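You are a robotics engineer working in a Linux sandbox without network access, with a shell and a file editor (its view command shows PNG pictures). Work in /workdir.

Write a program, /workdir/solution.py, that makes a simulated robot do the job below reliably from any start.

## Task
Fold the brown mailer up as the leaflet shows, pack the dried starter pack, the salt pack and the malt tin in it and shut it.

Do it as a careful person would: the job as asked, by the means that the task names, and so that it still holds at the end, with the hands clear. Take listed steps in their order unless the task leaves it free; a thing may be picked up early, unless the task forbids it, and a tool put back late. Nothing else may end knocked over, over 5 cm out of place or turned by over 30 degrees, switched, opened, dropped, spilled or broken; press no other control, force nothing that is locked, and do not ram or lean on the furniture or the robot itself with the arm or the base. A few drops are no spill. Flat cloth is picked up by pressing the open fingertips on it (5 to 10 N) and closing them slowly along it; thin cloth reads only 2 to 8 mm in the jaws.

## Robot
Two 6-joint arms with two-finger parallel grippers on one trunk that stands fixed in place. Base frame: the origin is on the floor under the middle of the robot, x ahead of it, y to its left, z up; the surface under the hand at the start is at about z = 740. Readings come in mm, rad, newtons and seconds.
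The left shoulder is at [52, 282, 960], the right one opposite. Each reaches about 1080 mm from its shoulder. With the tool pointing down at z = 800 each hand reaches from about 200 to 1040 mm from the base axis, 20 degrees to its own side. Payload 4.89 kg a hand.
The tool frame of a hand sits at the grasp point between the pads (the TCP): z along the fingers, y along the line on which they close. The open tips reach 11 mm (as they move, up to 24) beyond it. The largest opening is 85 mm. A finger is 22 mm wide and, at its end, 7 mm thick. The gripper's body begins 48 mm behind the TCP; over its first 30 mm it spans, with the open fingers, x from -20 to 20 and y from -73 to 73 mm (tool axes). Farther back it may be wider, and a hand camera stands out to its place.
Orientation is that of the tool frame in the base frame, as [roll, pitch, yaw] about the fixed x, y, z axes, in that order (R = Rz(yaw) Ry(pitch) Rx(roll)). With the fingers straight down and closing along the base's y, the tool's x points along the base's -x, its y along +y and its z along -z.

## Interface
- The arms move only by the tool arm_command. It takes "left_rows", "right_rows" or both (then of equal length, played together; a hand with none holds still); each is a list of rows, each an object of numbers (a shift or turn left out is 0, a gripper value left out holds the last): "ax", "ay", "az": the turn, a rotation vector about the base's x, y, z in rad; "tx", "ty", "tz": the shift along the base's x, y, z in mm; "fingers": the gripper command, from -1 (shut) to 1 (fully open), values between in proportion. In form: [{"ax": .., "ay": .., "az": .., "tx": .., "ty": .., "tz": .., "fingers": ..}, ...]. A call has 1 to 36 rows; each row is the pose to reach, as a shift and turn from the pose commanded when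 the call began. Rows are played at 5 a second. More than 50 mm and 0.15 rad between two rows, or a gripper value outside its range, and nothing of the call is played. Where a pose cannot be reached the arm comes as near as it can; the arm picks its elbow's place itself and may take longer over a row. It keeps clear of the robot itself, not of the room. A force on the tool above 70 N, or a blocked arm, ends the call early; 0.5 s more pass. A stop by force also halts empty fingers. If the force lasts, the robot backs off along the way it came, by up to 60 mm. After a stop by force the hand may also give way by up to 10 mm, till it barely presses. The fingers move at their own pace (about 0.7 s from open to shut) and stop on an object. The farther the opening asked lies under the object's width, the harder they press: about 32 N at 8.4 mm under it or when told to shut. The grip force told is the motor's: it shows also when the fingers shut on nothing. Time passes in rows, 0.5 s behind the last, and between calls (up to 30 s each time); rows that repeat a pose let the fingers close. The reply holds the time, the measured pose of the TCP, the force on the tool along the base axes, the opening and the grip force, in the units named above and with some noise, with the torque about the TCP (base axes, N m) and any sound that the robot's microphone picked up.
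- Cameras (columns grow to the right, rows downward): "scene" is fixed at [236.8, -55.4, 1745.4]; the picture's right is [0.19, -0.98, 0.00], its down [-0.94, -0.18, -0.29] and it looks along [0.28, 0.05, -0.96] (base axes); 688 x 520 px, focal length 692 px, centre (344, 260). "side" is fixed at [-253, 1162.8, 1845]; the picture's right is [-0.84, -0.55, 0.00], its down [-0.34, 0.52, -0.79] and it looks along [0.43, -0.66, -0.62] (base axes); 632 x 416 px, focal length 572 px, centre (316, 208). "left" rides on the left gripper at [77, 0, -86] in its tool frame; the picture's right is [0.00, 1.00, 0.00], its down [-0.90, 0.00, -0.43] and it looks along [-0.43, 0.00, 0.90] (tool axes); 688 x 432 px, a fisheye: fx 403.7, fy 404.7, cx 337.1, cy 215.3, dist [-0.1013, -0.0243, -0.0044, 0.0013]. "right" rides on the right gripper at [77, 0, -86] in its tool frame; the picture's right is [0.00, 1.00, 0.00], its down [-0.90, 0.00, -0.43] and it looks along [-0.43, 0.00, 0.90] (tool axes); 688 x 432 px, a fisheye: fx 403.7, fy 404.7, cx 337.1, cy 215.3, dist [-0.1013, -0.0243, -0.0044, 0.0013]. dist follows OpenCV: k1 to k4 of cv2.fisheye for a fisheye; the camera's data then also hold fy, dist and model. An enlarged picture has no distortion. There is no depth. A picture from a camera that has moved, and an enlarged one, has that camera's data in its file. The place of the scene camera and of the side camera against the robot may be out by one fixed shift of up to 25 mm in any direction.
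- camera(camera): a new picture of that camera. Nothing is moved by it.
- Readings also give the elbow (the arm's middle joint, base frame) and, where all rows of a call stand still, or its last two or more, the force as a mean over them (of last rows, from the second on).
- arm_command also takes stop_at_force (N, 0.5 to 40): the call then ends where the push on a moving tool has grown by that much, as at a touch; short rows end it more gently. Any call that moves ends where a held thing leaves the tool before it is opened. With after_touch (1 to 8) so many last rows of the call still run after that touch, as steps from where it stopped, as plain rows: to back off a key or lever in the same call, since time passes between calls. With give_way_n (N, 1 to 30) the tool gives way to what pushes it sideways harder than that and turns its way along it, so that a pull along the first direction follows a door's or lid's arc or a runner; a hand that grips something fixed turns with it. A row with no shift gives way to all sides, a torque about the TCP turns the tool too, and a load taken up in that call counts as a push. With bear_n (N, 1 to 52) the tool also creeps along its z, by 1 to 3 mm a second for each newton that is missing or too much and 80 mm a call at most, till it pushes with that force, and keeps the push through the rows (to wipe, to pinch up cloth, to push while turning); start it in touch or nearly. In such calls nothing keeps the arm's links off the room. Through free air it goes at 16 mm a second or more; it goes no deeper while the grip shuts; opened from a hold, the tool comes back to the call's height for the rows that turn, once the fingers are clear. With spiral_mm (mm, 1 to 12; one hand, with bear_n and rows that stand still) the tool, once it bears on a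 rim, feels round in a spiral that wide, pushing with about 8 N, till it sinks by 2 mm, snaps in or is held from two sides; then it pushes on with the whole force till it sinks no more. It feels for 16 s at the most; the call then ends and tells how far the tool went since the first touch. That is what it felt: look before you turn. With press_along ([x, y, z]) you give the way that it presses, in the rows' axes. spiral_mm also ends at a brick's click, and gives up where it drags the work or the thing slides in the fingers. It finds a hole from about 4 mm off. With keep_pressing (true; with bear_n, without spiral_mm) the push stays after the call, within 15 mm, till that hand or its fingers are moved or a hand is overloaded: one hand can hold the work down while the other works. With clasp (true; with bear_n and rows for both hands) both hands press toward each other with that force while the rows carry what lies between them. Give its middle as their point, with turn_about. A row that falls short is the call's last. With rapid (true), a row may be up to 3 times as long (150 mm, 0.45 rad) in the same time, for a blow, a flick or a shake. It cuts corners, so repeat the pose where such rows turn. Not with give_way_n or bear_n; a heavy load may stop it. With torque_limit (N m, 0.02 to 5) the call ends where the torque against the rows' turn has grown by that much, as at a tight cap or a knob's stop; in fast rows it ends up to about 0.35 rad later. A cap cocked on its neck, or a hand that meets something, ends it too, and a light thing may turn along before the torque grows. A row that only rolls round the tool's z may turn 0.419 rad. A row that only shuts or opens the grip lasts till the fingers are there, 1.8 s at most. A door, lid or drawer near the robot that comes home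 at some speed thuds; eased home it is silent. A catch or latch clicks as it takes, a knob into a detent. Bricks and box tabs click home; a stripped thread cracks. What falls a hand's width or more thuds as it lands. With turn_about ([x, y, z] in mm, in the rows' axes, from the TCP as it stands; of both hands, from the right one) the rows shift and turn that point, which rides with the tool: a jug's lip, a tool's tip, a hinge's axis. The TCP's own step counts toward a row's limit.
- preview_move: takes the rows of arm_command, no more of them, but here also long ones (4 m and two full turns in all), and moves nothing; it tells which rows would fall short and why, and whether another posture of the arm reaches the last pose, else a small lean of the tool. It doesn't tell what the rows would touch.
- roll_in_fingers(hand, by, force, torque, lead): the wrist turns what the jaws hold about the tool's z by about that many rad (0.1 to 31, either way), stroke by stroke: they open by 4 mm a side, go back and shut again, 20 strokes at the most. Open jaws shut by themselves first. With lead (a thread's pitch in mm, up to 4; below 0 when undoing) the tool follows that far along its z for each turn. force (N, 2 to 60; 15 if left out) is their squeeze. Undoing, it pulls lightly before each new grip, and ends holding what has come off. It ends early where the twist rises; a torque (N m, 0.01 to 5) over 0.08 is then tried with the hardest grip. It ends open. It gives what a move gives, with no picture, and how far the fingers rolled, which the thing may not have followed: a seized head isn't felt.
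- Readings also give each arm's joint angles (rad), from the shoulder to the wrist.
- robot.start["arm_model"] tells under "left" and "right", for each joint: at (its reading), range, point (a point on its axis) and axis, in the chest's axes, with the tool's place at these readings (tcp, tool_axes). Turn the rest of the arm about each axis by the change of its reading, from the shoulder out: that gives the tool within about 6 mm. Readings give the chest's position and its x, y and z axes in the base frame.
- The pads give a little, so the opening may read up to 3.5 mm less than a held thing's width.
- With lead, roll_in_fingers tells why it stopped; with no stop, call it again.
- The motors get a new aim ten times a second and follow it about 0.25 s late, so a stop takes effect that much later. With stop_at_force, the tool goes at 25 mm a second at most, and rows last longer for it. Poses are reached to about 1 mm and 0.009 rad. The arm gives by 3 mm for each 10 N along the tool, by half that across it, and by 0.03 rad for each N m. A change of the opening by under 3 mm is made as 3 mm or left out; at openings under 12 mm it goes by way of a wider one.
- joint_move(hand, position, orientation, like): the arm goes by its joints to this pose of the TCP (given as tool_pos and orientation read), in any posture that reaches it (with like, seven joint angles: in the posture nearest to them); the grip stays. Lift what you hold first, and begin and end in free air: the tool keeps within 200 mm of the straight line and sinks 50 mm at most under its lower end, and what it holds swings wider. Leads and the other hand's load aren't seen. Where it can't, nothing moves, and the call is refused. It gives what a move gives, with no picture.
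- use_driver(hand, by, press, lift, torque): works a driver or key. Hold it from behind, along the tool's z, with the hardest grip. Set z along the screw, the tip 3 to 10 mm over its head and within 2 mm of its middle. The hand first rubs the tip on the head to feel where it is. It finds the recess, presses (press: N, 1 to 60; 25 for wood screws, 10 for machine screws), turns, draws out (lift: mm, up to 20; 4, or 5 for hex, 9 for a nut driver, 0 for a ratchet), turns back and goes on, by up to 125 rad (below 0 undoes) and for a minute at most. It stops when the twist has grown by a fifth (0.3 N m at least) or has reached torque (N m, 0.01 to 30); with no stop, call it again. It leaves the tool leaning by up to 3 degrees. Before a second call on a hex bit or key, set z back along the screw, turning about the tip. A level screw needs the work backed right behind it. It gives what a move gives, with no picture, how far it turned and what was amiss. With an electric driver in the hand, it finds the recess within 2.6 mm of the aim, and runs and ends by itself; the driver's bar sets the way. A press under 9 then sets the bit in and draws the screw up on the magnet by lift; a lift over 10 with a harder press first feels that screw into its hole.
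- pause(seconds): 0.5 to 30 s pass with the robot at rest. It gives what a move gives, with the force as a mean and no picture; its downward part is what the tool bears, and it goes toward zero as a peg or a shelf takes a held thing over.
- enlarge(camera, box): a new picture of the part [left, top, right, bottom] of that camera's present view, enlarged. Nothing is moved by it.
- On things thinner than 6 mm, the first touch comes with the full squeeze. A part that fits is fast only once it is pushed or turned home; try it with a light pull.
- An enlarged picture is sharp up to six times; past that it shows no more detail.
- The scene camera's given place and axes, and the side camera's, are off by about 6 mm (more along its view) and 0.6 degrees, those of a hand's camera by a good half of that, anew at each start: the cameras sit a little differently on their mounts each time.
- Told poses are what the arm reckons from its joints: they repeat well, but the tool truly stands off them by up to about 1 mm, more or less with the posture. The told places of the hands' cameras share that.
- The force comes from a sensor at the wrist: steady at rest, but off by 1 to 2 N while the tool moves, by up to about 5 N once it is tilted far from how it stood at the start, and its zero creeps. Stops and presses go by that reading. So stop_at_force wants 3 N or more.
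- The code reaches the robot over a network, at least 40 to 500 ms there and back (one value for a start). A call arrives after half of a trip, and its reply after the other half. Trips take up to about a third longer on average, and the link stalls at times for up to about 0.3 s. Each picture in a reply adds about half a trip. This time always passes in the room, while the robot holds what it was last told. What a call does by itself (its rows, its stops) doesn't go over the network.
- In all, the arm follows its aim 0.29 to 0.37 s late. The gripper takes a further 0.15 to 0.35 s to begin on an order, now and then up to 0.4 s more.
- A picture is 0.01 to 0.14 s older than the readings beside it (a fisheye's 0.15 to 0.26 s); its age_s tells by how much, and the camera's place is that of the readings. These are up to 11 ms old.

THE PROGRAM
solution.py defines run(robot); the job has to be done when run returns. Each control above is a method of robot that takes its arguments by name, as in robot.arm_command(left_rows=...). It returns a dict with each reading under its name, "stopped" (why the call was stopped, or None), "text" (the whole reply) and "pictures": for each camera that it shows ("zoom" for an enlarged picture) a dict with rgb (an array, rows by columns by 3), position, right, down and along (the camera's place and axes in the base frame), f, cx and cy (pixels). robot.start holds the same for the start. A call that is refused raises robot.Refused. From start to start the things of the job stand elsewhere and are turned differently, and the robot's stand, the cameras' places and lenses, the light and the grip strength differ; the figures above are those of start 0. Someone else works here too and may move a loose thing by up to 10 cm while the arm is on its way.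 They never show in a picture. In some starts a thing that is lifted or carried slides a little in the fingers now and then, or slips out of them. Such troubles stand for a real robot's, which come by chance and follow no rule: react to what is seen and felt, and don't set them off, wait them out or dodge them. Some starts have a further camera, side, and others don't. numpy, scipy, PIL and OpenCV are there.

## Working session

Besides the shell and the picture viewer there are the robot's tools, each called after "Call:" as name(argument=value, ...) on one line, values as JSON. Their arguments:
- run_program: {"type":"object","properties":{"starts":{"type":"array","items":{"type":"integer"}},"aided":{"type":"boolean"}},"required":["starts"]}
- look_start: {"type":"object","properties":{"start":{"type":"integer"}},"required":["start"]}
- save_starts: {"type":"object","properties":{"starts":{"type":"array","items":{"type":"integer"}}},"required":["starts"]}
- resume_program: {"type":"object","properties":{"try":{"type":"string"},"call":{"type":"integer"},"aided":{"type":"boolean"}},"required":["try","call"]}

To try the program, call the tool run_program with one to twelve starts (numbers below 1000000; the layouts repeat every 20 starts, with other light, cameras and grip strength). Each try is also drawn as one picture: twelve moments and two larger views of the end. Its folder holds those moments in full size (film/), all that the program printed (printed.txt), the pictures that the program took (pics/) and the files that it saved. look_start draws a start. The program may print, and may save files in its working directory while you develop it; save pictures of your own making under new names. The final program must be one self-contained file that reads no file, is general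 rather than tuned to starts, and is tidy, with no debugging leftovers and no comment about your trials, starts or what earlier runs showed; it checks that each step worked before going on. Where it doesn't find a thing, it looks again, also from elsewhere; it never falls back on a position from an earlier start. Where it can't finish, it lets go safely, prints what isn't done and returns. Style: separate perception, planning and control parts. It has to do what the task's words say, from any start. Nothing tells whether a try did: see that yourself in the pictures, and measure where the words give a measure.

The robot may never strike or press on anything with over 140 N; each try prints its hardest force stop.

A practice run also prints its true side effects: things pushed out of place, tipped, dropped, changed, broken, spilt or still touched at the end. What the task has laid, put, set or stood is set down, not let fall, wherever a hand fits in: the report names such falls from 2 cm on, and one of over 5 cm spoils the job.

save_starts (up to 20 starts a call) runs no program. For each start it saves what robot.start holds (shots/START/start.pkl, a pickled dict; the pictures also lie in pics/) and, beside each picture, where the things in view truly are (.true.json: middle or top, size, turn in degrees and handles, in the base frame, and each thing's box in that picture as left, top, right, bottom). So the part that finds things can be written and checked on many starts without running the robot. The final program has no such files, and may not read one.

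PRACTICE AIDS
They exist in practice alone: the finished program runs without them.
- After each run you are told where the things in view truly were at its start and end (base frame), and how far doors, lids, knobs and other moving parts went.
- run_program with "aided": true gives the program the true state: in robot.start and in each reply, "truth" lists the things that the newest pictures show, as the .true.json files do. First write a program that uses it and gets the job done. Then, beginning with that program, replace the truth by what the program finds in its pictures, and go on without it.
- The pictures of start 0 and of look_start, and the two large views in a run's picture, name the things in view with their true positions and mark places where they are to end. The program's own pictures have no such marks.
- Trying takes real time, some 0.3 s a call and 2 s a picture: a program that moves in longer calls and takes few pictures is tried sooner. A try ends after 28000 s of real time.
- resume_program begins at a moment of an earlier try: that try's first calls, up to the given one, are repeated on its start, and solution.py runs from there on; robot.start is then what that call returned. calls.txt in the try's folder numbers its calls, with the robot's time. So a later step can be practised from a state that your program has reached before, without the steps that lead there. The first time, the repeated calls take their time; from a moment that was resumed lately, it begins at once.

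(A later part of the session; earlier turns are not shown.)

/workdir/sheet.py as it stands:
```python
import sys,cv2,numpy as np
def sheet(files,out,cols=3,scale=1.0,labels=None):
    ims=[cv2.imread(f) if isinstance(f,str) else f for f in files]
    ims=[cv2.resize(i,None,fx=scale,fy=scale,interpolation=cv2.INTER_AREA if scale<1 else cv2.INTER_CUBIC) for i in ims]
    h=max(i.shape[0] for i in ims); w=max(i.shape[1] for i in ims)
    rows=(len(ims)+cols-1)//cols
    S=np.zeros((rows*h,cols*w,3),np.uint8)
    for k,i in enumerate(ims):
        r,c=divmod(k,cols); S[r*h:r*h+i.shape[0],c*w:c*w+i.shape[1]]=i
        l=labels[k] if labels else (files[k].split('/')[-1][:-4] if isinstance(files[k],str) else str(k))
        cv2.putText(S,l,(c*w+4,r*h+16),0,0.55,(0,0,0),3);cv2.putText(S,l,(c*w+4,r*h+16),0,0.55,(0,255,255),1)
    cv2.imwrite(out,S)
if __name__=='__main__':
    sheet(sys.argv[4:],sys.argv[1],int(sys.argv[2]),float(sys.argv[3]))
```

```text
truly, at the start (base frame, mm): brown mailer middle [460.0, 281.0, 741.0], turned 1.0 degrees; dried starter pack middle [476.0, -79.0, 748.0], turned 37.0 degrees; brown mailer inside top [460.0, 285.0, 743.0], turned 1.0 degrees; salt pack middle [432.0, 39.0, 748.0], turned -177.0 degrees; malt tin middle [509.0, -169.0, 748.0], turned 22.0 degrees; brown mailer right lid wing middle [563.0, 444.0, 741.0], turned to 0.0 degrees (shut 90.0, open 0.0); brown mailer right back ear middle [572.0, 362.0, 741.0], turned to 0.0 degrees (shut 90.0, open 0.0); brown mailer right inner wall middle [651.0, 283.0, 741.0], turned to -0.0 degrees (shut 90.0, open 0.0); brown mailer right wall top middle [618.0, 282.0, 741.0], turned to -0.0 degrees (shut 90.0, open 0.0); brown mailer right outer wall middle [584.0, 282.0, 741.0], turned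 to -0.0 degrees (shut 90.0, open 0.0); brown mailer lid middle [458.0, 443.0, 741.0], turned to -0.0 degrees (shut 90.0, open 0.0); lid disc middle [590.0, -260.0, 750.0], turned -90.0 degrees; brown mailer tuck flap middle [458.0, 520.0, 741.0], turned to -0.0 degrees (shut 90.0, open 0.0); brown mailer back wall middle [459.0, 363.0, 741.0], turned to -0.0 degrees (shut 90.0, open 0.0); jar seal middle [495.0, -250.0, 745.0], turned -90.0 degrees; leaflet middle [854.0, 206.0, 873.0], turned -87.0 degrees
truly, at the end (base frame, mm): brown mailer middle [414.0, 220.0, 741.0], turned 0.0 degrees; brown mailer inside top [414.0, 224.0, 743.0], turned 0.0 degrees; salt pack middle [420.0, 224.0, 751.0], turned -89.0 degrees; airlock bell middle [405.0, -440.0, 755.0], turned -90.0 degrees; airlock block middle [590.0, -520.0, 750.0], turned -90.0 degrees; raisin jar middle [525.0, -390.0, 799.0], turned -90.0 degrees; mill deck middle [540.0, -943.0, 758.0], turned -90.0 degrees; deck rest middle [540.0, -943.0, 746.0], turned -90.0 degrees; bored bung middle [405.0, -345.0, 749.0], turned -90.0 degrees; yellow t-shirt middle [542.0, 789.0, 766.0], its own corners (two of the hem, then the upper outer ends) [[560.0, 781.0, 741.0], [526.0, 840.0, 741.0], [504.0, 876.0, 745.0], [608.0, 716.0, 741.0]], the middle of its top edge [542.0, 904.0, 741.0], 24% lying open
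truly, parts that move: brown mailer right lid wing turns from 90 (shut) to 0 (open) degrees: 0 at the start, 0 to 158.7 on the way, 91.3 at the end; brown mailer right back ear turns from 90 (shut) to 0 (open) degrees: 0 at the start, -3.2 to 149.3 on the way, 89.5 at the end; brown mailer right inner wall turns from 90 (shut) to 0 (open) degrees: -0 at the start, -0 to 110.1 on the way, 97.8 at the end; brown mailer right wall top turns from 90 (shut) to 0 (open) degrees: -0 at the start, -0.6 to 99.2 on the way, 81.5 at the end; brown mailer right outer wall turns from 90 (shut) to 0 (open) degrees: -0 at the start, -0 to 90.4 on the way, 89.6 at the end; brown mailer lid turns from 90 (shut) to 0 (open) degrees: -0 at the start, -2.2 to 91.5 on the way, 91.5 at the end; brown mailer tuck flap turns from 90 (shut) to 0 (open) degrees: -0 at the start, -0.9 to 108 on the way, 88.1 at the end; brown mailer back wall turns from 90 (shut) to 0 (open) degrees: -0 at the start, -0 to 91.3 on the way, 91.1 at the end
The mailer is folded, packed and shut.

start 85: the program ran to its end; ended at 830 s after 380 calls; force stops 0; side effects: none; picture: runs/044_start85/film.png
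truly, at the start (base frame, mm): brown mailer middle [415.0, 243.0, 741.0], turned -15.0 degrees; dried starter pack middle [334.0, -53.0, 748.0], turned 18.0 degrees; brown mailer inside top [416.0, 247.0, 743.0], turned -15.0 degrees; salt pack middle [523.0, -31.0, 748.0], turned 23.0 degrees; malt tin middle [300.0, 48.0, 748.0], turned 123.0 degrees; lid disc middle [540.0, -210.0, 750.0], turned -90.0 degrees; brown mailer right lid wing middle [557.0, 374.0, 741.0], turned to 0.0 degrees (shut 90.0, open 0.0); brown mailer tuck flap middle [475.0, 475.0, 741.0], turned to -0.0 degrees (shut 90.0, open 0.0); jar seal middle [445.0, -200.0, 745.0], turned -90.0 degrees; brown mailer lid middle [456.0, 401.0, 741.0], turned to -0.0 degrees (shut 90.0, open 0.0); brown mailer right back ear middle [544.0, 293.0, 741.0], turned to 0.0 degrees (shut 90.0, open 0.0); raisin jar middle [475.0, -340.0, 799.0], turned -90.0 degrees; brown mailer right front ear middle [504.0, 137.0, 741.0], turned to -0.0 degrees (shut 90.0, open 0.0); stoneware weight middle [355.0, -210.0, 752.0], turned -90.0 degrees; leaflet middle [754.0, -340.0, 873.0], turned -90.0 degrees; leaflet middle [816.0, 213.0, 873.0], turned -91.0 degrees
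truly, at the end (base frame, mm): brown mailer middle [417.0, 216.0, 741.0], turned 0.0 degrees; dried starter pack middle [369.0, 214.0, 751.0], turned 90.0 degrees; brown mailer inside top [417.0, 220.0, 743.0], turned 0.0 degrees; salt pack middle [423.0, 221.0, 751.0], turned 90.0 degrees; malt tin middle [474.0, 240.0, 751.0], turned -146.0 degrees; airlock block middle [540.0, -470.0, 750.0], turned -90.0 degrees; mill deck middle [490.0, -893.0, 758.0], turned -90.0 degrees; deck rest middle [490.0, -893.0, 746.0], turned -90.0 degrees; airlock bell middle [355.0, -390.0, 755.0], turned -90.0 degrees; notched side panel middle [614.0, -902.0, 783.0], turned -90.0 degrees; yellow t-shirt middle [492.0, 839.0, 766.0], its own corners (two of the hem, then the upper outer ends) [[510.0, 831.0, 741.0], [476.0, 890.0, 741.0], [454.0, 926.0, 745.0], [558.0, 766.0, 741.0]], the middle of its top edge [492.0, 954.0, 741.0], 24% lying open; raisin jar middle [475.0, -340.0, 799.0], turned -90.0 degrees; plain back panel middle [650.0, -902.0, 783.0], turned -90.0 degrees; notched side panel middle [686.0, -902.0, 783.0], turned -90.0 degrees; panel rack middle [650.0, -902.0, 750.0], turned -90.0 degrees
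truly, parts that move: brown mailer right lid wing turns from 90 (shut) to 0 (open) degrees: 0 at the start, 0 to 158 on the way, 90.3 at the end; brown mailer tuck flap turns from 90 (shut) to 0 (open) degrees: -0 at the start, -0.6 to 108.2 on the way, 88.1 at the end; brown mailer lid turns from 90 (shut) to 0 (open) degrees: -0 at the start, -2.2 to 91.5 on the way, 91.5 at the end; brown mailer right back ear turns from 90 (shut) to 0 (open) degrees: 0 at the start, -3.1 to 146.9 on the way, 89.5 at the end; brown mailer right front ear turns from 90 (shut) to 0 (open) degrees: -0 at the start, -18.2 to 156.2 on the way, 89.4 at the end; brown mailer right inner wall turns from 90 (shut) to 0 (open) degrees: -0 at the start, -0 to 109.1 on the way, 97 at the end; brown mailer right wall top turns from 90 (shut) to 0 (open) degrees: -0 at the start, -0.6 to 98.9 on the way, 82.2 at the end; brown mailer front wall turns from 90 (shut) to 0 (open) degrees: 0 at the start, 0 to 144.5 on the way, 89.2 at the end
The mailer is folded, packed and shut.

start 88: the program ran to its end; ended at 884 s after 420 calls; force stops 0; side effects: none; picture: runs/044_start88/film.png
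truly, at the start (base frame, mm): brown mailer middle [497.0, 162.0, 741.0], turned 115.0 degrees; dried starter pack middle [432.0, -210.0, 748.0], turned -78.0 degrees; brown mailer inside top [493.0, 161.0, 743.0], turned 115.0 degrees; salt pack middle [678.0, -174.0, 748.0], turned -174.0 degrees; malt tin middle [585.0, -120.0, 748.0], turned 95.0 degrees; jar seal middle [545.0, -300.0, 745.0], turned -90.0 degrees; stoneware weight middle [455.0, -310.0, 752.0], turned -90.0 degrees; lid disc middle [640.0, -310.0, 750.0], turned -90.0 degrees; brown mailer front wall middle [571.0, 197.0, 741.0], turned to 0.0 degrees (shut 90.0, open 0.0); raisin jar middle [575.0, -440.0, 799.0], turned -90.0 degrees; bored bung middle [455.0, -395.0, 749.0], turned -90.0 degrees; brown mailer right front ear middle [522.0, 298.0, 741.0], turned to -0.0 degrees (shut 90.0, open 0.0); brown mailer left inner wall middle [579.0, -10.0, 741.0], turned to -0.0 degrees (shut 90.0, open 0.0); brown mailer left front ear middle [618.0, 95.0, 741.0], turned to -0.0 degrees (shut 90.0, open 0.0); brown mailer right outer wall middle [444.0, 274.0, 741.0], turned to -0.0 degrees (shut 90.0, open 0.0); brown mailer left wall top middle [565.0, 20.0, 741.0], turned to -0.0 degrees (shut 90.0, open 0.0)
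truly, at the end (base frame, mm): brown mailer middle [458.0, 222.0, 741.0], turned 0.0 degrees; dried starter pack middle [404.0, 221.0, 751.0], turned 88.0 degrees; brown mailer inside top [458.0, 226.0, 743.0], turned 0.0 degrees; salt pack middle [463.0, 223.0, 751.0], turned -90.0 degrees; malt tin middle [512.0, 245.0, 751.0], turned -169.0 degrees; airlock bell middle [455.0, -490.0, 755.0], turned -90.0 degrees; raisin jar middle [575.0, -440.0, 799.0], turned -90.0 degrees; airlock block middle [640.0, -570.0, 750.0], turned -90.0 degrees; bored bung middle [455.0, -395.0, 749.0], turned -90.0 degrees
truly, parts that move: brown mailer front wall turns from 90 (shut) to 0 (open) degrees: 0 at the start, 0 to 141.2 on the way, 89.3 at the end; brown mailer right front ear turns from 90 (shut) to 0 (open) degrees: -0 at the start, -9.8 to 159.5 on the way, 89.4 at the end; brown mailer left inner wall turns from 90 (shut) to 0 (open) degrees: -0 at the start, -0 to 110 on the way, 91.6 at the end; brown mailer left front ear turns from 90 (shut) to 0 (open) degrees: -0 at the start, -9.8 to 156.5 on the way, 89.4 at the end; brown mailer right outer wall turns from 90 (shut) to 0 (open) degrees: -0 at the start, -0 to 90.4 on the way, 89.6 at the end; brown mailer left wall top turns from 90 (shut) to 0 (open) degrees: -0 at the start, -0 to 99.1 on the way, 87.8 at the end; brown mailer left back ear turns from 90 (shut) to 0 (open) degrees: 0 at the start, -1.1 to 147.8 on the way, 89.5 at the end; brown mailer left lid wing turns from 90 (shut) to 0 (open) degrees: 0 at the start, -1.4 to 157.6 on the way, 90 at the end
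folding in the ears: it did not come out as it should
The mailer is folded, packed and shut.

start 94: the program ran to its end; ended at 807 s after 398 calls; force stops 0; side effects: none; picture: runs/044_start94/film.png
truly, at the start (base frame, mm): brown mailer middle [492.0, 61.0, 741.0], turned -103.0 degrees; dried starter pack middle [350.0, -181.0, 748.0], turned -8.0 degrees; brown mailer inside top [496.0, 60.0, 743.0], turned -103.0 degrees; salt pack middle [361.0, -266.0, 748.0], turned 61.0 degrees; malt tin middle [685.0, -149.0, 748.0], turned -5.0 degrees; brown mailer left back ear middle [595.0, 154.0, 741.0], turned to 0.0 degrees (shut 90.0, open 0.0); brown mailer left lid wing middle [673.0, 128.0, 741.0], turned to 0.0 degrees (shut 90.0, open 0.0); brown mailer left wall top middle [526.0, 215.0, 741.0], turned to -0.0 degrees (shut 90.0, open 0.0); brown mailer left inner wall middle [533.0, 248.0, 741.0], turned to -0.0 degrees (shut 90.0, open 0.0); leaflet middle [858.0, 91.0, 873.0], turned -90.0 degrees; brown mailer left outer wall middle [519.0, 182.0, 741.0], turned to -0.0 degrees (shut 90.0, open 0.0); raisin jar middle [525.0, -490.0, 799.0], turned -90.0 degrees; jar seal middle [495.0, -350.0, 745.0], turned -90.0 degrees; lid disc middle [590.0, -360.0, 750.0], turned -90.0 degrees; stoneware weight middle [405.0, -360.0, 752.0], turned -90.0 degrees; brown mailer lid middle [650.0, 26.0, 741.0], turned to -0.0 degrees (shut 90.0, open 0.0)
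truly, at the end (base frame, mm): brown mailer middle [443.0, 219.0, 741.0], turned 0.0 degrees; dried starter pack middle [389.0, 216.0, 751.0], turned 89.0 degrees; brown mailer inside top [443.0, 223.0, 743.0], turned 0.0 degrees; salt pack middle [448.0, 223.0, 751.0], turned 90.0 degrees; malt tin middle [498.0, 242.0, 751.0], turned 85.0 degrees; airlock bell middle [405.0, -540.0, 755.0], turned -90.0 degrees; raisin jar middle [525.0, -490.0, 799.0], turned -90.0 degrees; airlock block middle [590.0, -620.0, 750.0], turned -90.0 degrees; bored bung middle [405.0, -445.0, 749.0], turned -90.0 degrees; stoneware weight middle [405.0, -360.0, 752.0], turned -90.0 degrees; jar seal middle [495.0, -350.0, 745.0], turned -90.0 degrees; yellow t-shirt middle [542.0, 689.0, 766.0], its own corners (two of the hem, then the upper outer ends) [[560.0, 681.0, 741.0], [526.0, 740.0, 741.0], [504.0, 776.0, 745.0], [608.0, 616.0, 741.0]], the middle of its top edge [542.0, 804.0, 741.0], 24% lying open; lid disc middle [590.0, -360.0, 750.0], turned -90.0 degrees
truly, parts that move: brown mailer left back ear turns from 90 (shut) to 0 (open) degrees: 0 at the start, -1.1 to 149.3 on the way, 89.5 at the end; brown mailer left lid wing turns from 90 (shut) to 0 (open) degrees: 0 at the start, -1.3 to 158.6 on the way, 90.2 at the end; brown mailer left wall top turns from 90 (shut) to 0 (open) degrees: -0 at the start, -0 to 99.2 on the way, 82.3 at the end; brown mailer left inner wall turns from 90 (shut) to 0 (open) degrees: -0 at the start, -0 to 109.5 on the way, 96.9 at the end; brown mailer left outer wall turns from 90 (shut) to 0 (open) degrees: -0 at the start, -0 to 90.4 on the way, 89.6 at the end; brown mailer lid turns from 90 (shut) to 0 (open) degrees: -0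 at the start, -2.6 to 90.9 on the way, 90.9 at the end; brown mailer right inner wall turns from 90 (shut) to 0 (open) degrees: -0 at the start, -0 to 110.9 on the way, 97.1 at the end; brown mailer right wall top turns from 90 (shut) to 0 (open) degrees: -0 at the start, -0.7 to 98.8 on the way, 82.1 at the end
packing the three things: the thing was not where the fingers closed
The mailer is folded, packed and shut.

start 96: the program ran to its end; ended at 884 s after 395 calls; force stops 0; side effects: none; picture: runs/044_start96/film.png
truly, at the start (base frame, mm): brown mailer middle [468.0, 216.0, 741.0], turned 32.0 degrees; dried starter pack middle [516.0, -213.0, 748.0], turned -66.0 degrees; brown mailer inside top [466.0, 220.0, 743.0], turned 32.0 degrees; salt pack middle [412.0, 3.0, 748.0], turned -110.0 degrees; malt tin middle [625.0, 36.0, 748.0], turned 170.0 degrees; brown mailer right outer wall middle [572.0, 283.0, 741.0], turned to -0.0 degrees (shut 90.0, open 0.0); brown mailer right back ear middle [519.0, 345.0, 741.0], turned to 0.0 degrees (shut 90.0, open 0.0); brown mailer right wall top middle [601.0, 301.0, 741.0], turned to -0.0 degrees (shut 90.0, open 0.0); brown mailer right inner wall middle [629.0, 318.0, 741.0], turned to -0.0 degrees (shut 90.0, open 0.0); brown mailer right front ear middle [606.0, 208.0, 741.0], turned to -0.0 degrees (shut 90.0, open 0.0); brown mailer back wall middle [424.0, 286.0, 741.0], turned to -0.0 degrees (shut 90.0, open 0.0); brown mailer right lid wing middle [469.0, 409.0, 741.0], turned to 0.0 degrees (shut 90.0, open 0.0); brown mailer front wall middle [511.0, 147.0, 741.0], turned to 0.0 degrees (shut 90.0, open 0.0); brown mailer lid middle [381.0, 353.0, 741.0], turned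 to -0.0 degrees (shut 90.0, open 0.0); leaflet middle [804.0, 62.0, 873.0], turned -90.0 degrees; lid disc middle [540.0, -310.0, 750.0], turned -90.0 degrees
truly, at the end (base frame, mm): brown mailer middle [439.0, 217.0, 741.0], turned -1.0 degrees; dried starter pack middle [384.0, 215.0, 751.0], turned 88.0 degrees; brown mailer inside top [439.0, 221.0, 743.0], turned -1.0 degrees; salt pack middle [444.0, 220.0, 751.0], turned -91.0 degrees; malt tin middle [491.0, 241.0, 751.0], turned -97.0 degrees; airlock block middle [540.0, -570.0, 750.0], turned -90.0 degrees; raisin jar middle [475.0, -440.0, 799.0], turned -90.0 degrees; airlock bell middle [355.0, -490.0, 755.0], turned -90.0 degrees; bored bung middle [355.0, -395.0, 749.0], turned -90.0 degrees; yellow t-shirt middle [492.0, 739.0, 766.0], its own corners (two of the hem, then the upper outer ends) [[510.0, 731.0, 741.0], [476.0, 790.0, 741.0], [454.0, 826.0, 745.0], [558.0, 666.0, 741.0]], the middle of its top edge [492.0, 854.0, 741.0], 24% lying open; mill deck middle [490.0, -993.0, 758.0], turned -90.0 degrees; leaflet middle [754.0, -440.0, 873.0], turned -90.0 degrees; deck rest middle [490.0, -993.0, 746.0], turned -90.0 degrees
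truly, parts that move: brown mailer right outer wall turns from 90 (shut) to 0 (open) degrees: -0 at the start, -0 to 90.4 on the way, 89.6 at the end; brown mailer right back ear turns from 90 (shut) to 0 (open) degrees: 0 at the start, -3.2 to 149.8 on the way, 89.5 at the end; brown mailer right wall top turns from 90 (shut) to 0 (open) degrees: -0 at the start, -0.6 to 99.2 on the way, 84.6 at the end; brown mailer right inner wall turns from 90 (shut) to 0 (open) degrees: -0 at the start, -0 to 103 on the way, 94.7 at the end; brown mailer right front ear turns from 90 (shut) to 0 (open) degrees: -0 at the start, -17.9 to 156.7 on the way, 89.4 at the end; brown mailer back wall turns from 90 (shut) to 0 (open) degrees: -0 at the start, -0 to 91.3 on the way, 91.1 at the end; brown mailer right lid wing turns from 90 (shut) to 0 (open) degrees: 0 at the start, 0 to 159.5 on the way, 91.1 at the end; brown mailer front wall turns from 90 (shut) to 0 (open) degrees: 0 at the start, 0 to 144.4 on the way, 89.3 at the end
The mailer is folded, packed and shut.

start 98: the program ran to its end; ended at 840 s after 385 calls; force stops 0; side effects: none; picture: runs/044_start98/film.png
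truly, at the start (base frame, mm): brown mailer middle [449.0, 197.0, 741.0], turned 132.0 degrees; dried starter pack middle [245.0, -171.0, 748.0], turned 161.0 degrees; brown mailer inside top [446.0, 195.0, 743.0], turned 132.0 degrees; salt pack middle [328.0, -99.0, 748.0], turned -178.0 degrees; malt tin middle [502.0, -42.0, 748.0], turned 90.0 degrees; leaflet middle [744.0, 222.0, 873.0], turned -88.0 degrees; brown mailer front wall middle [510.0, 252.0, 741.0], turned to 0.0 degrees (shut 90.0, open 0.0); brown mailer left front ear middle [584.0, 168.0, 741.0], turned to -0.0 degrees (shut 90.0, open 0.0); lid disc middle [490.0, -260.0, 750.0], turned -90.0 degrees; brown mailer right front ear middle [434.0, 335.0, 741.0], turned to -0.0 degrees (shut 90.0, open 0.0); brown mailer left inner wall middle [577.0, 55.0, 741.0], turned to -0.0 degrees (shut 90.0, open 0.0); brown mailer left back ear middle [464.0, 60.0, 741.0], turned to 0.0 degrees (shut 90.0, open 0.0); brown mailer left wall top middle [555.0, 80.0, 741.0], turned to -0.0 degrees (shut 90.0, open 0.0); brown mailer left lid wing middle [398.0, 11.0, 741.0], turned to 0.0 degrees (shut 90.0, open 0.0); brown mailer left outer wall middle [532.0, 105.0, 741.0], turned to -0.0 degrees (shut 90.0, open 0.0); jar seal middle [395.0, -250.0, 745.0], turned -90.0 degrees
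truly, at the end (base frame, mm): brown mailer middle [417.0, 218.0, 741.0], turned 0.0 degrees; dried starter pack middle [366.0, 218.0, 751.0], turned -91.0 degrees; brown mailer inside top [417.0, 222.0, 743.0], turned 0.0 degrees; salt pack middle [422.0, 225.0, 751.0], turned -89.0 degrees; malt tin middle [472.0, 243.0, 751.0], turned 180.0 degrees; airlock block middle [490.0, -520.0, 750.0], turned -90.0 degrees; yellow t-shirt middle [442.0, 789.0, 766.0], its own corners (two of the hem, then the upper outer ends) [[460.0, 781.0, 741.0], [426.0, 840.0, 741.0], [404.0, 876.0, 745.0], [508.0, 716.0, 741.0]], the middle of its top edge [442.0, 904.0, 741.0], 24% lying open; raisin jar middle [425.0, -390.0, 799.0], turned -90.0 degrees; airlock bell middle [305.0, -440.0, 755.0], turned -90.0 degrees; mill deck middle [440.0, -943.0, 758.0], turned -90.0 degrees; deck rest middle [440.0, -943.0, 746.0], turned -90.0 degrees; notched side panel middle [564.0, -952.0, 783.0], turned -90.0 degrees; plain back panel middle [600.0, -952.0, 783.0], turned -90.0 degrees; leaflet middle [704.0, -390.0, 873.0], turned -90.0 degrees; notched side panel middle [636.0, -952.0, 783.0], turned -90.0 degrees; bored bung middle [305.0, -345.0, 749.0], turned -90.0 degrees
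truly, parts that move: brown mailer front wall turns from 90 (shut) to 0 (open) degrees: 0 at the start, 0 to 143.7 on the way, 89.3 at the end; brown mailer left front ear turns from 90 (shut) to 0 (open) degrees: -0 at the start, -16.2 to 156.4 on the way, 89.4 at the end; brown mailer right front ear turns from 90 (shut) to 0 (open) degrees: -0 at the start, -16.2 to 156.1 on the way, 89.4 at the end; brown mailer left inner wall turns from 90 (shut) to 0 (open) degrees: -0 at the start, -0 to 110.1 on the way, 86.6 at the end; brown mailer left back ear turns from 90 (shut) to 0 (open) degrees: 0 at the start, -1.1 to 148.8 on the way, 89.5 at the end; brown mailer left wall top turns from 90 (shut) to 0 (open) degrees: -0 at the start, -0 to 99.3 on the way, 92.7 at the end; brown mailer left lid wing turns from 90 (shut) to 0 (open) degrees: 0 at the start, -1.3 to 158.6 on the way, 90.8 at the end; brown mailer left outer wall turns from 90 (shut) to 0 (open) degrees: -0 at the start, -0 to 90.4 on the way, 89.6 at the end
The mailer is folded, packed and shut.

start 99: the program ran to its end; ended at 1002 s after 422 calls; force stops 0; side effects: none; picture: runs/044_start99/film.png
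truly, at the start (base frame, mm): brown mailer middle [297.0, 175.0, 741.0], turned -90.0 degrees; dried starter pack middle [323.0, -165.0, 748.0], turned 4.0 degrees; brown mailer inside top [301.0, 175.0, 743.0], turned -90.0 degrees; salt pack middle [487.0, -152.0, 748.0], turned -68.0 degrees; malt tin middle [515.0, -10.0, 748.0], turned 152.0 degrees; leaflet middle [743.0, 99.0, 873.0], turned -96.0 degrees; lid disc middle [490.0, -260.0, 750.0], turned -90.0 degrees; jar seal middle [395.0, -250.0, 745.0], turned -90.0 degrees; raisin jar middle [425.0, -390.0, 799.0], turned -90.0 degrees; leaflet middle [704.0, -390.0, 873.0], turned -90.0 degrees; brown mailer tuck flap middle [536.0, 176.0, 741.0], turned to -0.0 degrees (shut 90.0, open 0.0); brown mailer left lid wing middle [459.0, 280.0, 741.0], turned to 0.0 degrees (shut 90.0, open 0.0); stoneware weight middle [305.0, -260.0, 752.0], turned -90.0 degrees; brown mailer lid middle [460.0, 175.0, 741.0], turned to -0.0 degrees (shut 90.0, open 0.0); bored bung middle [305.0, -345.0, 749.0], turned -90.0 degrees; brown mailer left back ear middle [377.0, 288.0, 741.0], turned to 0.0 degrees (shut 90.0, open 0.0)
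truly, at the end (base frame, mm): brown mailer middle [414.0, 220.0, 741.0], turned 1.0 degrees; dried starter pack middle [366.0, 217.0, 751.0], turned 91.0 degrees; brown mailer inside top [414.0, 224.0, 743.0], turned 1.0 degrees; salt pack middle [421.0, 224.0, 751.0], turned 92.0 degrees; malt tin middle [464.0, 244.0, 751.0], turned -114.0 degrees; airlock block middle [490.0, -520.0, 750.0], turned -90.0 degrees; yellow t-shirt middle [442.0, 789.0, 766.0], its own corners (two of the hem, then the upper outer ends) [[460.0, 781.0, 741.0], [426.0, 840.0, 741.0], [404.0, 876.0, 745.0], [508.0, 716.0, 741.0]], the middle of its top edge [442.0, 904.0, 741.0], 24% lying open; raisin jar middle [425.0, -390.0, 799.0], turned -90.0 degrees; airlock bell middle [305.0, -440.0, 755.0], turned -90.0 degrees; mill deck middle [440.0, -943.0, 758.0], turned -90.0 degrees; deck rest middle [440.0, -943.0, 746.0], turned -90.0 degrees; notched side panel middle [564.0, -952.0, 783.0], turned -90.0 degrees; plain back panel middle [600.0, -952.0, 783.0], turned -90.0 degrees; leaflet middle [704.0, -390.0, 873.0], turned -90.0 degrees; notched side panel middle [636.0, -952.0, 783.0], turned -90.0 degrees; bored bung middle [305.0, -345.0, 749.0], turned -90.0 degrees
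truly, parts that move: brown mailer tuck flap turns from 90 (shut) to 0 (open) degrees: -0 at the start, -0.9 to 106.9 on the way, 88.1 at the end; brown mailer left lid wing turns from 90 (shut) to 0 (open) degrees: 0 at the start, -1.3 to 158.7 on the way, 91.5 at the end; brown mailer lid turns from 90 (shut) to 0 (open) degrees: -0 at the start, -2.4 to 91.5 on the way, 91.5 at the end; brown mailer left back ear turns from 90 (shut) to 0 (open) degrees: 0 at the start, -1.2 to 149.9 on the way, 89.5 at the end; brown mailer right lid wing turns from 90 (shut) to 0 (open) degrees: 0 at the start, 0 to 157.5 on the way, 89.8 at the end; brown mailer right inner wall turns from 90 (shut) to 0 (open) degrees: -0 at the start, -0 to 110 on the way, 94.1 at the end; brown mailer back wall turns from 90 (shut) to 0 (open) degrees: -0 at the start, -0.2 to 91.3 on the way, 91.1 at the end; brown mailer left outer wall turns from 90 (shut) to 0 (open) degrees: -0 at the start, -0 to 90.4 on the way, 89.6 at the end
The mailer is folded, packed and shut.

start 86: the program ran to its end; ended at 773 s after 378 calls; force stops 0; side effects: none; picture: runs/044_start86/film.png
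truly, at the start (base frame, mm): brown mailer middle [461.0, 383.0, 741.0], turned -62.0 degrees; dried starter pack middle [340.0, 76.0, 748.0], turned 114.0 degrees; brown mailer inside top [465.0, 385.0, 743.0], turned -62.0 degrees; salt pack middle [504.0, -16.0, 748.0], turned 157.0 degrees; malt tin middle [607.0, -55.0, 748.0], turned -163.0 degrees; brown mailer back wall middle [533.0, 422.0, 741.0], turned to -0.0 degrees (shut 90.0, open 0.0); brown mailer left back ear middle [479.0, 520.0, 741.0], turned to 0.0 degrees (shut 90.0, open 0.0); brown mailer left outer wall middle [402.0, 492.0, 741.0], turned to -0.0 degrees (shut 90.0, open 0.0); brown mailer lid middle [604.0, 460.0, 741.0], turned to -0.0 degrees (shut 90.0, open 0.0); brown mailer left lid wing middle [555.0, 552.0, 741.0], turned to 0.0 degrees (shut 90.0, open 0.0); brown mailer left wall top middle [386.0, 522.0, 741.0], turned to -0.0 degrees (shut 90.0, open 0.0); brown mailer right inner wall middle [551.0, 215.0, 741.0], turned to -0.0 degrees (shut 90.0, open 0.0); leaflet middle [829.0, 172.0, 873.0], turned -91.0 degrees; brown mailer front wall middle [389.0, 344.0, 741.0], turned to 0.0 degrees (shut 90.0, open 0.0); brown mailer right back ear middle [585.0, 322.0, 741.0], turned to 0.0 degrees (shut 90.0, open 0.0); brown mailer left inner wall middle [371.0, 551.0, 741.0], turned to -0.0 degrees (shut 90.0, open 0.0)
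truly, at the end (base frame, mm): brown mailer middle [416.0, 219.0, 741.0], turned 1.0 degrees; dried starter pack middle [362.0, 216.0, 751.0], turned -91.0 degrees; brown mailer inside top [416.0, 223.0, 743.0], turned 1.0 degrees; salt pack middle [421.0, 223.0, 751.0], turned -89.0 degrees; malt tin middle [470.0, 241.0, 751.0], turned -72.0 degrees; mill deck middle [540.0, -893.0, 758.0], turned -90.0 degrees; airlock block middle [590.0, -470.0, 750.0], turned -90.0 degrees; airlock bell middle [405.0, -390.0, 755.0], turned -90.0 degrees; deck rest middle [540.0, -893.0, 746.0], turned -90.0 degrees; raisin jar middle [525.0, -340.0, 799.0], turned -90.0 degrees; notched side panel middle [664.0, -902.0, 783.0], turned -90.0 degrees; yellow t-shirt middle [542.0, 839.0, 766.0], its own corners (two of the hem, then the upper outer ends) [[560.0, 831.0, 741.0], [526.0, 890.0, 741.0], [504.0, 926.0, 745.0], [608.0, 766.0, 741.0]], the middle of its top edge [542.0, 954.0, 741.0], 24% lying open; plain back panel middle [700.0, -902.0, 783.0], turned -90.0 degrees
truly, parts that move: brown mailer back wall turns from 90 (shut) to 0 (open) degrees: -0 at the start, -0 to 91.3 on the way, 91.1 at the end; brown mailer left back ear turns from 90 (shut) to 0 (open) degrees: 0 at the start, -1.2 to 150.5 on the way, 89.5 at the end; brown mailer left outer wall turns from 90 (shut) to 0 (open) degrees: -0 at the start, -0 to 90.4 on the way, 89.5 at the end; brown mailer lid turns from 90 (shut) to 0 (open) degrees: -0 at the start, -2.6 to 91.5 on the way, 91.5 at the end; brown mailer left lid wing turns from 90 (shut) to 0 (open) degrees: 0 at the start, -1.4 to 159.5 on the way, 91.1 at the end; brown mailer left wall top turns from 90 (shut) to 0 (open) degrees: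 -0 at the start, -0 to 99.4 on the way, 87.6 at the end; brown mailer right inner wall turns from 90 (shut) to 0 (open) degrees: -0 at the start, -0 to 109.2 on the way, 94.8 at the end; brown mailer front wall turns from 90 (shut) to 0 (open) degrees: 0 at the start, 0 to 143.7 on the way, 89.3 at the end
The mailer is folded, packed and shut.

start 90: the program ran to its end; ended at 98 s after 48 calls; force stops 0; side effects: none; picture: runs/044_start90/film.png
truly, at the start (base frame, mm): brown mailer middle [363.0, 209.0, 741.0], turned -85.0 degrees; dried starter pack middle [502.0, -206.0, 748.0], turned 98.0 degrees; brown mailer inside top [367.0, 210.0, 743.0], turned -85.0 degrees; salt pack middle [321.0, -210.0, 748.0], turned 114.0 degrees; malt tin middle [298.0, -125.0, 748.0], turned 75.0 degrees; lid disc middle [490.0, -360.0, 750.0], turned -90.0 degrees; brown mailer left lid wing middle [515.0, 328.0, 741.0], turned to 0.0 degrees (shut 90.0, open 0.0); brown mailer tuck flap middle [601.0, 231.0, 741.0], turned to -0.0 degrees (shut 90.0, open 0.0); brown mailer lid middle [525.0, 224.0, 741.0], turned to -0.0 degrees (shut 90.0, open 0.0); leaflet middle [704.0, -490.0, 873.0], turned -90.0 degrees; brown mailer left back ear middle [433.0, 329.0, 741.0], turned to 0.0 degrees (shut 90.0, open 0.0); brown mailer back wall middle [445.0, 217.0, 741.0], turned to -0.0 degrees (shut 90.0, open 0.0); brown mailer right lid wing middle [535.0, 120.0, 741.0], turned to 0.0 degrees (shut 90.0, open 0.0); jar seal middle [395.0, -350.0, 745.0], turned -90.0 degrees; leaflet middle [724.0, 26.0, 873.0], turned -97.0 degrees; brown mailer right back ear middle [454.0, 105.0, 741.0], turned to 0.0 degrees (shut 90.0, open 0.0)
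truly, at the end (base frame, mm): brown mailer middle [365.0, 210.0, 742.0], turned -85.0 degrees; dried starter pack middle [502.0, -206.0, 748.0], turned 98.0 degrees; brown mailer inside top [369.0, 210.0, 743.0], turned -85.0 degrees; salt pack middle [321.0, -210.0, 748.0], turned 114.0 degrees; malt tin middle [298.0, -125.0, 748.0], turned 75.0 degrees; airlock block middle [490.0, -620.0, 750.0], turned -90.0 degrees; raisin jar middle [425.0, -490.0, 799.0], turned -90.0 degrees; airlock bell middle [305.0, -540.0, 755.0], turned -90.0 degrees; yellow t-shirt middle [442.0, 689.0, 766.0], its own corners (two of the hem, then the upper outer ends) [[460.0, 681.0, 741.0], [426.0, 740.0, 741.0], [404.0, 776.0, 745.0], [508.0, 616.0, 741.0]], the middle of its top edge [442.0, 804.0, 741.0], 24% lying open; bored bung middle [305.0, -445.0, 749.0], turned -90.0 degrees; leaflet middle [704.0, -490.0, 873.0], turned -90.0 degrees; lid disc middle [490.0, -360.0, 750.0], turned -90.0 degrees; jar seal middle [395.0, -350.0, 745.0], turned -90.0 degrees; stoneware weight middle [305.0, -360.0, 752.0], turned -90.0 degrees
truly, parts that move: brown mailer left lid wing turns from 90 (shut) to 0 (open) degrees: 0 at the start, 0 to 0 on the way, 0 at the end; brown mailer tuck flap turns from 90 (shut) to 0 (open) degrees: -0 at the start, -0 to -0 on the way, -0 at the end; brown mailer lid turns from 90 (shut) to 0 (open) degrees: -0 at the start, -0 to -0 on the way, -0 at the end; brown mailer left back ear turns from 90 (shut) to 0 (open) degrees: 0 at the start, 0 to 0.1 on the way, 0.1 at the end; brown mailer back wall turns from 90 (shut) to 0 (open) degrees: -0 at the start, -0 to 0.1 on the way, 0 at the end; brown mailer right lid wing turns from 90 (shut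) to 0 (open) degrees: 0 at the start, 0 to 0 on the way, 0 at the end; brown mailer right back ear turns from 90 (shut) to 0 (open) degrees: 0 at the start, 0 to 0 on the way, 0 at the end; brown mailer right inner wall turns from 90 (shut) to 0 (open) degrees: -0 at the start, -0 to -0 on the way, -0 at the end
raising the front and back walls: the mailer is not where it was expected
raising the front and back walls: the mailer is not where it was expected
raising the front and back walls: the mailer is not where it was expected
Stopped: the mailer is not where it was expected. Not done: raising the front and back walls; folding in the ears; raising the outer side walls; locking the side walls; packing the three things; folding the lid's flap and wings; shutting the lid.
```

```bash
cd /workdir; grep -v "> hardest" runs/044_start90/log.txt | cut -c1-220; ls runs/044_start90/pics; ./lg 044 88 | grep -B2 -A14 "fold_ear left" | head -32; ./lg 044 94 | grep -B5 -A7 '!!'
```

```text
  21 t 45 map edge 188 back 640 {'malt': ['300 -128 -90'], 'drie': ['502 -210 -170', '320 -210 -155', '762 48 -140'], 'salt': ['320 -212 -155']} sc 0.76,0.37,0.35,0.58,0.39,0.37,0.87,0.49,0.48
  21 t 45 gauged 363 209 -85 err(-0.2 0.4 0.3) [[-9.7, 23.4, 0.3, -0.1, 0.0, 0.2], [1.4, 1.3, -6.6, -0.2, 0.1, -0.1], [0.5, -1.2, -3.8, -0.4, 0.2, -0.3]] 
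  21 t 45 plan right 60 [ 1.7 -4.7 -8.7] 
  25 t 55   hold_down left err(-0.1 0.3 0.1) L[-3.8 -2.  46.6] w0.0  
  26 t 55 !! look the mailer is not where it was expected err(-0.1 0.3 0.1) L[-3.8 -2.  46.6] w0.0 sc 0.15
  30 t 63 look 364 210 -85 L1275 err(0.0 -0.5 0.3) sc 0.74
  30 t 63 plan right 60 [ 1.7 -4.7 -8.7] 
  34 t 72   hold_down left err(-0.1 -0.6 0.2) L[-3.9 -2.7 47.2] w0.0  
  35 t 72 !! look the mailer is not where it was expected err(-0.1 -0.6 0.2) L[-3.9 -2.7 47.2] w0.0 sc 0.16
  39 t 80 look 364 210 -85 L1285 err(-0.3 -1.1 0.4) sc 0.74
  39 t 80 plan right 60 [ 1.7 -4.7 -8.7] 
  43 t 90   hold_down left err(-0.3 -0.8 0.1) L[-3.6 -2.5 50.4] w0.0  
  44 t 90 !! look the mailer is not where it was expected err(-0.3 -0.8 0.1) L[-3.6 -2.5 50.4] w0.0 sc 0.16
  48 t 97 look 364 210 -85 L1305 err(-0.5 -0.9 0.3) sc 0.74
  48 t 97 end err(-0.5 -0.9 0.3) 
000_left.json
000_left.png
000_right.json
000_right.png
000_scene.json
000_scene.png
000_side.json
000_side.png
004_scene.json
004_scene.png
008_left.json
008_left.png
012_left.json
012_left.png
018_right.json
018_right.png
022_right.json
022_right.png
025_scene.json
025_scene.png
026_scene.json
026_scene.png
027_left.json
027_left.png
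028_right.json
028_right.png
034_zoom.json
034_zoom.png
040_zoom.json
040_zoom.png
046_zoom.json
046_zoom.png
052_zoom.json
052_zoom.png
058_zoom.json
058_zoom.png
064_zoom.json
064_zoom.png
 119 t282   carry right err(0.1 -1.3 0.2) R[1.3 2.5 4.1] w2.9  
 122 t286 look 472 303 -90 L1745 err(-0.6 -0.5 0.2) 
 127 t302   fold_ear left err(-1.0 -0.5 0.2) bw=72 lbe=84 R[0.6 1.1 4.2] w2.9  
 132 t317   fold_ear left err(-1.2 0.0 -0.1) lfe=89 R[0.4 1.6 4.3] w2.9  
 134 t317 look 475 303 -89 L1655 err(-0.8 3.0 1.1) [lfe~2/89] [lbe~90/84] 
 140 t331 look 473 304 -90 L1310 err(-1.6 0.6 -0.1) 
 145 t340 look 472 303 -90 L3130 err(-1.1 0.4 -0.1) [lfe~5/89] 
 152 t354   hold_front right err(-0.5 0.5 0.1) R[-0.6  1.2  6.2] w2.9  
 154 t354 look 472 303 -90 L1950 err(-0.7 -0.0 -0.0) [lfe~5/89] 
 159 t370   fold_ear left err(-0.4 -0.4 -0.1) bw=69 lbe=87 R[1.1 2.3 5.7] w2.9  
 164 t386   fold_ear left err(-0.4 0.0 -0.2) lfe=92 R[-0.3  1.9  5.8] w2.9  
 166 t386 look 472 304 -90 L1935 err(-1.1 0.1 -0.2) 
 172 t392 look 472 304 -90 L3195 err(-0.8 -0.0 -0.1) 
 178 t404   hold_front left err(-0.7 -1.3 0.4) L[ 1.5 -0.8  6.3] w2.9  
 180 t404 look 473 305 -90 L2395 err(-1.5 -0.2 0.1) 
 185 t420   fold_ear right err(-0.8 -0.7 -0.4) bw=72 rbe=85 L[-0.9  1.1  4.3] w2.9  
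 190 t435   fold_ear right err(-1.0 -0.7 -0.2) rfe=90 L[-0.1  0.5  4.2] w3.2  
 192 t435 look 473 305 -90 L2180 err(-0.9 -0.5 -0.1) 
 196 t444   scoop right err(-0.7 0.2 -0.3) riw=8 rwt=9 row=18 L[-1.  -1.9  7.4] w3.2  
 199 t453   raise_side right err(-0.9 0.1 0.0) riw=1 L[ 0.8 -0.7  6.9] w2.9  
 201 t453 look 473 305 -90 L1770 err(-1.0 -0.1 -0.0) 
 207 t460 look 473 305 -90 L3345 err(-0.7 0.1 -0.1) rwt=1 row=44 
 213 t471   hold_front right err(-0.5 -0.4 -0.1) R[1.2 0.5 5.6] w2.9  
 215 t471 look 474 305 -90 L2095 err(-0.9 -0.2 -0.1) 
 219 t481   scoop left err(-1.0 -0.3 -0.2) liw=6 lwt=7 low=13 R[1.1 2.  4.8] w2.9  
 242 t497 look 443 280 -91 L1960 err(-0.5 0.3 -0.3) [lwt~88/82] [liw~91/97] 
 248 t508   put  err(-0.4 0.2 -0.2)  
 251 t515   shove  err(-0.4 0.2 -0.2)  
 254 t520 inside malt True [('malt', array([53.5, 23.1, 11. ]), 0), ('drie', array([462.8, -83.6,   8. ]), 0), ('salt', array([547.6, -70.9,   8. ]), 0)] 
 257 t524 thing drie 352 -182 -98 err [ 2. -1.] 0 
 261 t532 !! pick the thing was not where the fingers closed err(-0.5 0.3 -0.3) 
 266 t542 look 443 280 -91 L920 err(-0.3 0.3 -0.5) 
 267 t542 inside drie False [('malt', array([53.6, 22.9, 11. ]), 0), ('drie', array([463.2,  -5.9,   8. ]), 0), ('salt', array([547.3, -72.5,   8. ]), 0)] 
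 270 t547 thing drie 432 -184 -96 err [ 3.  -0.5] 1 
 273 t550 thing drie 432 -184 -96 err [ 3.  -0.5] 1 
 277 t558   pick  err(-0.2 0.3 -0.4) w44.5 
 278 t558 look 443 280 -91 L935 err(-0.2 0.4 -0.4) [rwt~89/82] 
 284 t568   put  err(-0.3 0.1 -0.4)  
```

```bash
cd /workdir; python3 sheet.py view/a.png 2 0.9 runs/044_start90/pics/034_zoom.png runs/044_start90/pics/040_zoom.png; ls runs/044_start88/pics | grep png | sed -n 12,36p | tr '\n' ' '; sed -n '1,/^class Tracker/p' src/b_vision.py
```

```text
027_left.png 028_right.png 037_zoom.png 066_zoom.png 067_scene.png 068_left.png 069_right.png 083_zoom.png 100_zoom.png 101_left.png 131_zoom.png 132_left.png 133_right.png 134_zoom.png 136_left.png 137_right.png 143_zoom.png 144_left.png 149_zoom.png 150_left.png 163_zoom.png 164_left.png 171_zoom.png 174_zoom.png 175_left.png 
# ======================================================================================
# Perception: colours, outlines and the estimate of where things are
# ======================================================================================

TABLE, ROBOT_FRONT = 740.0, 160.0
CAMERAS = ("scene", "left", "right")


def ramp(values, zero, one):
    return np.clip((values - zero) / (one - zero), 0, 1)


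def plane_grid(centre, half, cell, z):
    """Points of a level plane round `centre`, x growing with the first index and y with the second."""
    x, y = (c + cell * np.arange(-int(h / cell), int(h / cell) + 1) for c, h in zip(centre, np.broadcast_to(half, 2)))
    return np.stack(np.broadcast_arrays(x[:, None], y[None, :], z), -1)


def paint(outlines, shape):
    """A mask of the filled outlines, which are given as (column, row) points."""
    mask = np.zeros(shape, np.uint8)
    for outline in outlines:
        cv2.fillPoly(mask, [np.round(np.clip(outline, -2e4, 2e4) * 16).astype(np.int32)], 1, shift=4)
    return mask


def sample(image, pixels):
    """The image's values at these (column, row) points; zero outside it."""
    return ndimage.map_coordinates(image, [pixels[..., 1], pixels[..., 0]], order=1)


class View:
    """A picture, with its colours told apart from those of the table's wood."""

    def __init__(self, camera, picture, tracker):
        self.camera, self.picture, self.error = camera, picture, tracker.error(camera)
        self.told = Frame(picture["position"], np.column_stack([picture[k] for k in ("right", "down", "along")]))
        self.shape = picture["rgb"].shape[:2]
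        smooth = cv2.GaussianBlur(picture["rgb"].astype(np.float32), (0, 0), 0.9)
        red, green, blue = np.moveaxis(np.log(smooth + 6), -1, 0)
        mailer = paint([self.project(each) for each in tracker.outlines()], self.shape) > 0
        self.red, self.yellow, self.light = self._against_table(red - green, green - blue, green, smooth[..., 0] > 248, mailer)
        self.table = ramp(self.red, 0.036, 0.018) * (self.red > -0.04) * (np.abs(self.yellow) < 0.1) * (self.light > -1.1)
        self.card = ramp(self.red, 0.018, 0.036) * (self.red < 0.3) * (np.abs(self.yellow - 0.14) < 0.2) * (self.light > -1.7)

    def _against_table(self, red, yellow, light, glaring, mailer):
        """The wood's hue drifts with its brightness; this follows that drift and takes it out."""
        def colours(pixels):
            pixels = pixels[self.holds(pixels) & (sample((glaring | mailer) * 1.0, pixels) == 0)]
            return np.column_stack([sample(each, pixels) for each in (red, yellow, light)])

        values = colours(self.project(plane_grid((480, 100), (260, 700), 7, TABLE).reshape(-1, 3)))
        if len(values) < 100:
            return red - 9, yellow - 9, light - 9
        some = values[::len(values) // 500 + 1]
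        alike = np.exp(-np.sum(((some[:, None] - some) / (0.02, 0.04, 0.15)) ** 2, -1))
        usual = some[np.argmax(alike.sum(1) * np.exp(3 * some[:, 2]) * ramp(some[:, 1], 0.08, 0.18))]
        # A fisheye's dim rim would pass for shadow, so shadows are judged from the middle of its picture.
        shaded = values if self.camera == "scene" else colours(np.mgrid[180:510:3, 20:300:3].reshape(2, -1).T)
        curve = {0: usual}
        for step in [*range(1, 12), *range(-1, -22, -1)]:
            guess = curve[step - np.sign(step)] * (1, 1, 0) + (0, 0, usual[2] + 0.05 * step)
            some = values if step > -4 else shaded
            near = some[np.all(np.abs(some - guess) < (0.02, 0.05, 0.025), axis=1)]
            curve[step] = np.r_[np.median(near[:, :2], axis=0), guess[2]] if len(near) > 25 else guess
            curve[step][0] = np.clip(curve[step][0], usual[0] - 0.012, usual[0] + 0.04)
        reds, yellows, lights = np.array([curve[step] for step in sorted(curve)]).T
        red, yellow = red - np.interp(light, lights, reds), yellow - np.interp(light, lights, yellows)
        return np.where(glaring, np.maximum(red, 0), red), yellow, light - usual[2]

    def pose(self, error=None):
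        """Where the camera truly is; the error of a hand's camera rides with it."""
        error = self.error if error is None else error
        mount = np.eye(3) if self.camera == "scene" else self.told.axes
        spin = Rotation.from_rotvec(mount @ np.radians(error[3:])).as_matrix()
        return Frame(self.told.origin + mount @ error[:3], spin @ self.told.axes)

    def project(self, points, error=None):
        local, lens = self.pose(error).local(points), self.picture
        if lens.get("model") == "fisheye":
            radius = np.hypot(local[..., 0], local[..., 1]) + 1e-9
            angle = np.minimum(np.arctan2(radius, local[..., 2]), 1.25)
            scale = angle * np.polyval([*lens["dist"][::-1], 1], angle ** 2) / radius
        else:
            scale = 1 / np.maximum(local[..., 2], 1)
        return local[..., :2] * scale[..., None] * (lens["f"], lens.get("fy", lens["f"])) + (lens["cx"], lens["cy"]) - 0.5

    def holds(self, pixels):
        return np.all((pixels > 3) & (pixels < np.array(self.shape[::-1]) - 4), axis=-1)

    def evidence(self, name):
        """For each pixel: 1 where it looks like this thing, -1 where like its ground, 0 where like neither."""
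        if name == "mailer":
            return self.card - self.table
        if name == "malt tin":
            thing = (self.red > 0.33) & (self.yellow < 0.12) & (self.light > -2.2)
        elif name == "salt pack":
            thing = (self.red < -0.17) & (self.yellow < -0.33) & (self.light > -2.0)
        else:
            thing = ramp(self.red, -0.008, -0.022) * (self.red > -0.13) * (np.abs(self.yellow) < 0.1) * (self.light > -0.9)
        return thing - (self.table + self.card) * (1 - thing)

    def search(self, name, outlines, near, reach, yaws, cell):
        """Scores a shape at the places round the frame `near`, turned by each of the yaws."""
        eye, level = self.pose().origin, near.origin[2] + outlines[-1][0, 2]

        def shadow(yaw):
            shapes = [(near * Frame.level(0, 0, 0, yaw)).world(each) for each in outlines]
            return [(eye + (p - eye) * ((level - eye[2]) / (p[:, 2:] - eye[2])) - near.origin)[:, 1::-1] / cell for p in shapes]

        shadows = [shadow(yaw) for yaw in yaws]
        half = int(max(np.abs(np.vstack(each)).max() for each in shadows)) + 8
        spots = plane_grid(near.origin[:2], np.asarray(reach) + half * cell + 0.01, cell, level)
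        flat = sample(self.evidence(name), self.project(spots)).astype(np.float32)
        scores = []
        for each in shadows:
            inside = paint([outline + half for outline in each], (2 * half + 1,) * 2)
            rim = cv2.dilate(inside, np.ones((13, 13), np.uint8)) - inside
            pattern = (0.6 * inside / inside.sum() - 0.4 * rim / rim.sum()).astype(np.float32)
            scores.append(cv2.matchTemplate(flat, pattern, cv2.TM_CCORR))
        return Matches(np.array(scores), near, yaws, cell)


class Matches:
    """The scores of a search, by yaw and place."""

    def __init__(self, scores, near, yaws, cell):
        self.scores, self.near, self.yaws, self.cell = scores, near, yaws, cell
        self.middle = np.array(scores.shape) // 2

    def best(self):
        """The frame that fits best and its score. The next call gives the best one elsewhere."""
        k, i, j = np.unravel_index(np.argmax(self.scores), self.scores.shape)
        score, far = float(self.scores[k, i, j]), int(40 / self.cell)
        self.scores[:, max(i - far, 0):i + far, max(j - far, 0):j + far] = -1
        shift = vec(i - self.middle[1], j - self.middle[2], 0) * self.cell
        return (self.near * Frame.level(0, 0, 0, self.yaws[k])).moved(shift), score

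    def unmoved(self):
        """The best score close to the frame round which was searched."""
        return float(self.scores[tuple(slice(m - 1, m + 2) for m in self.middle)].max())


class Tracker:
```

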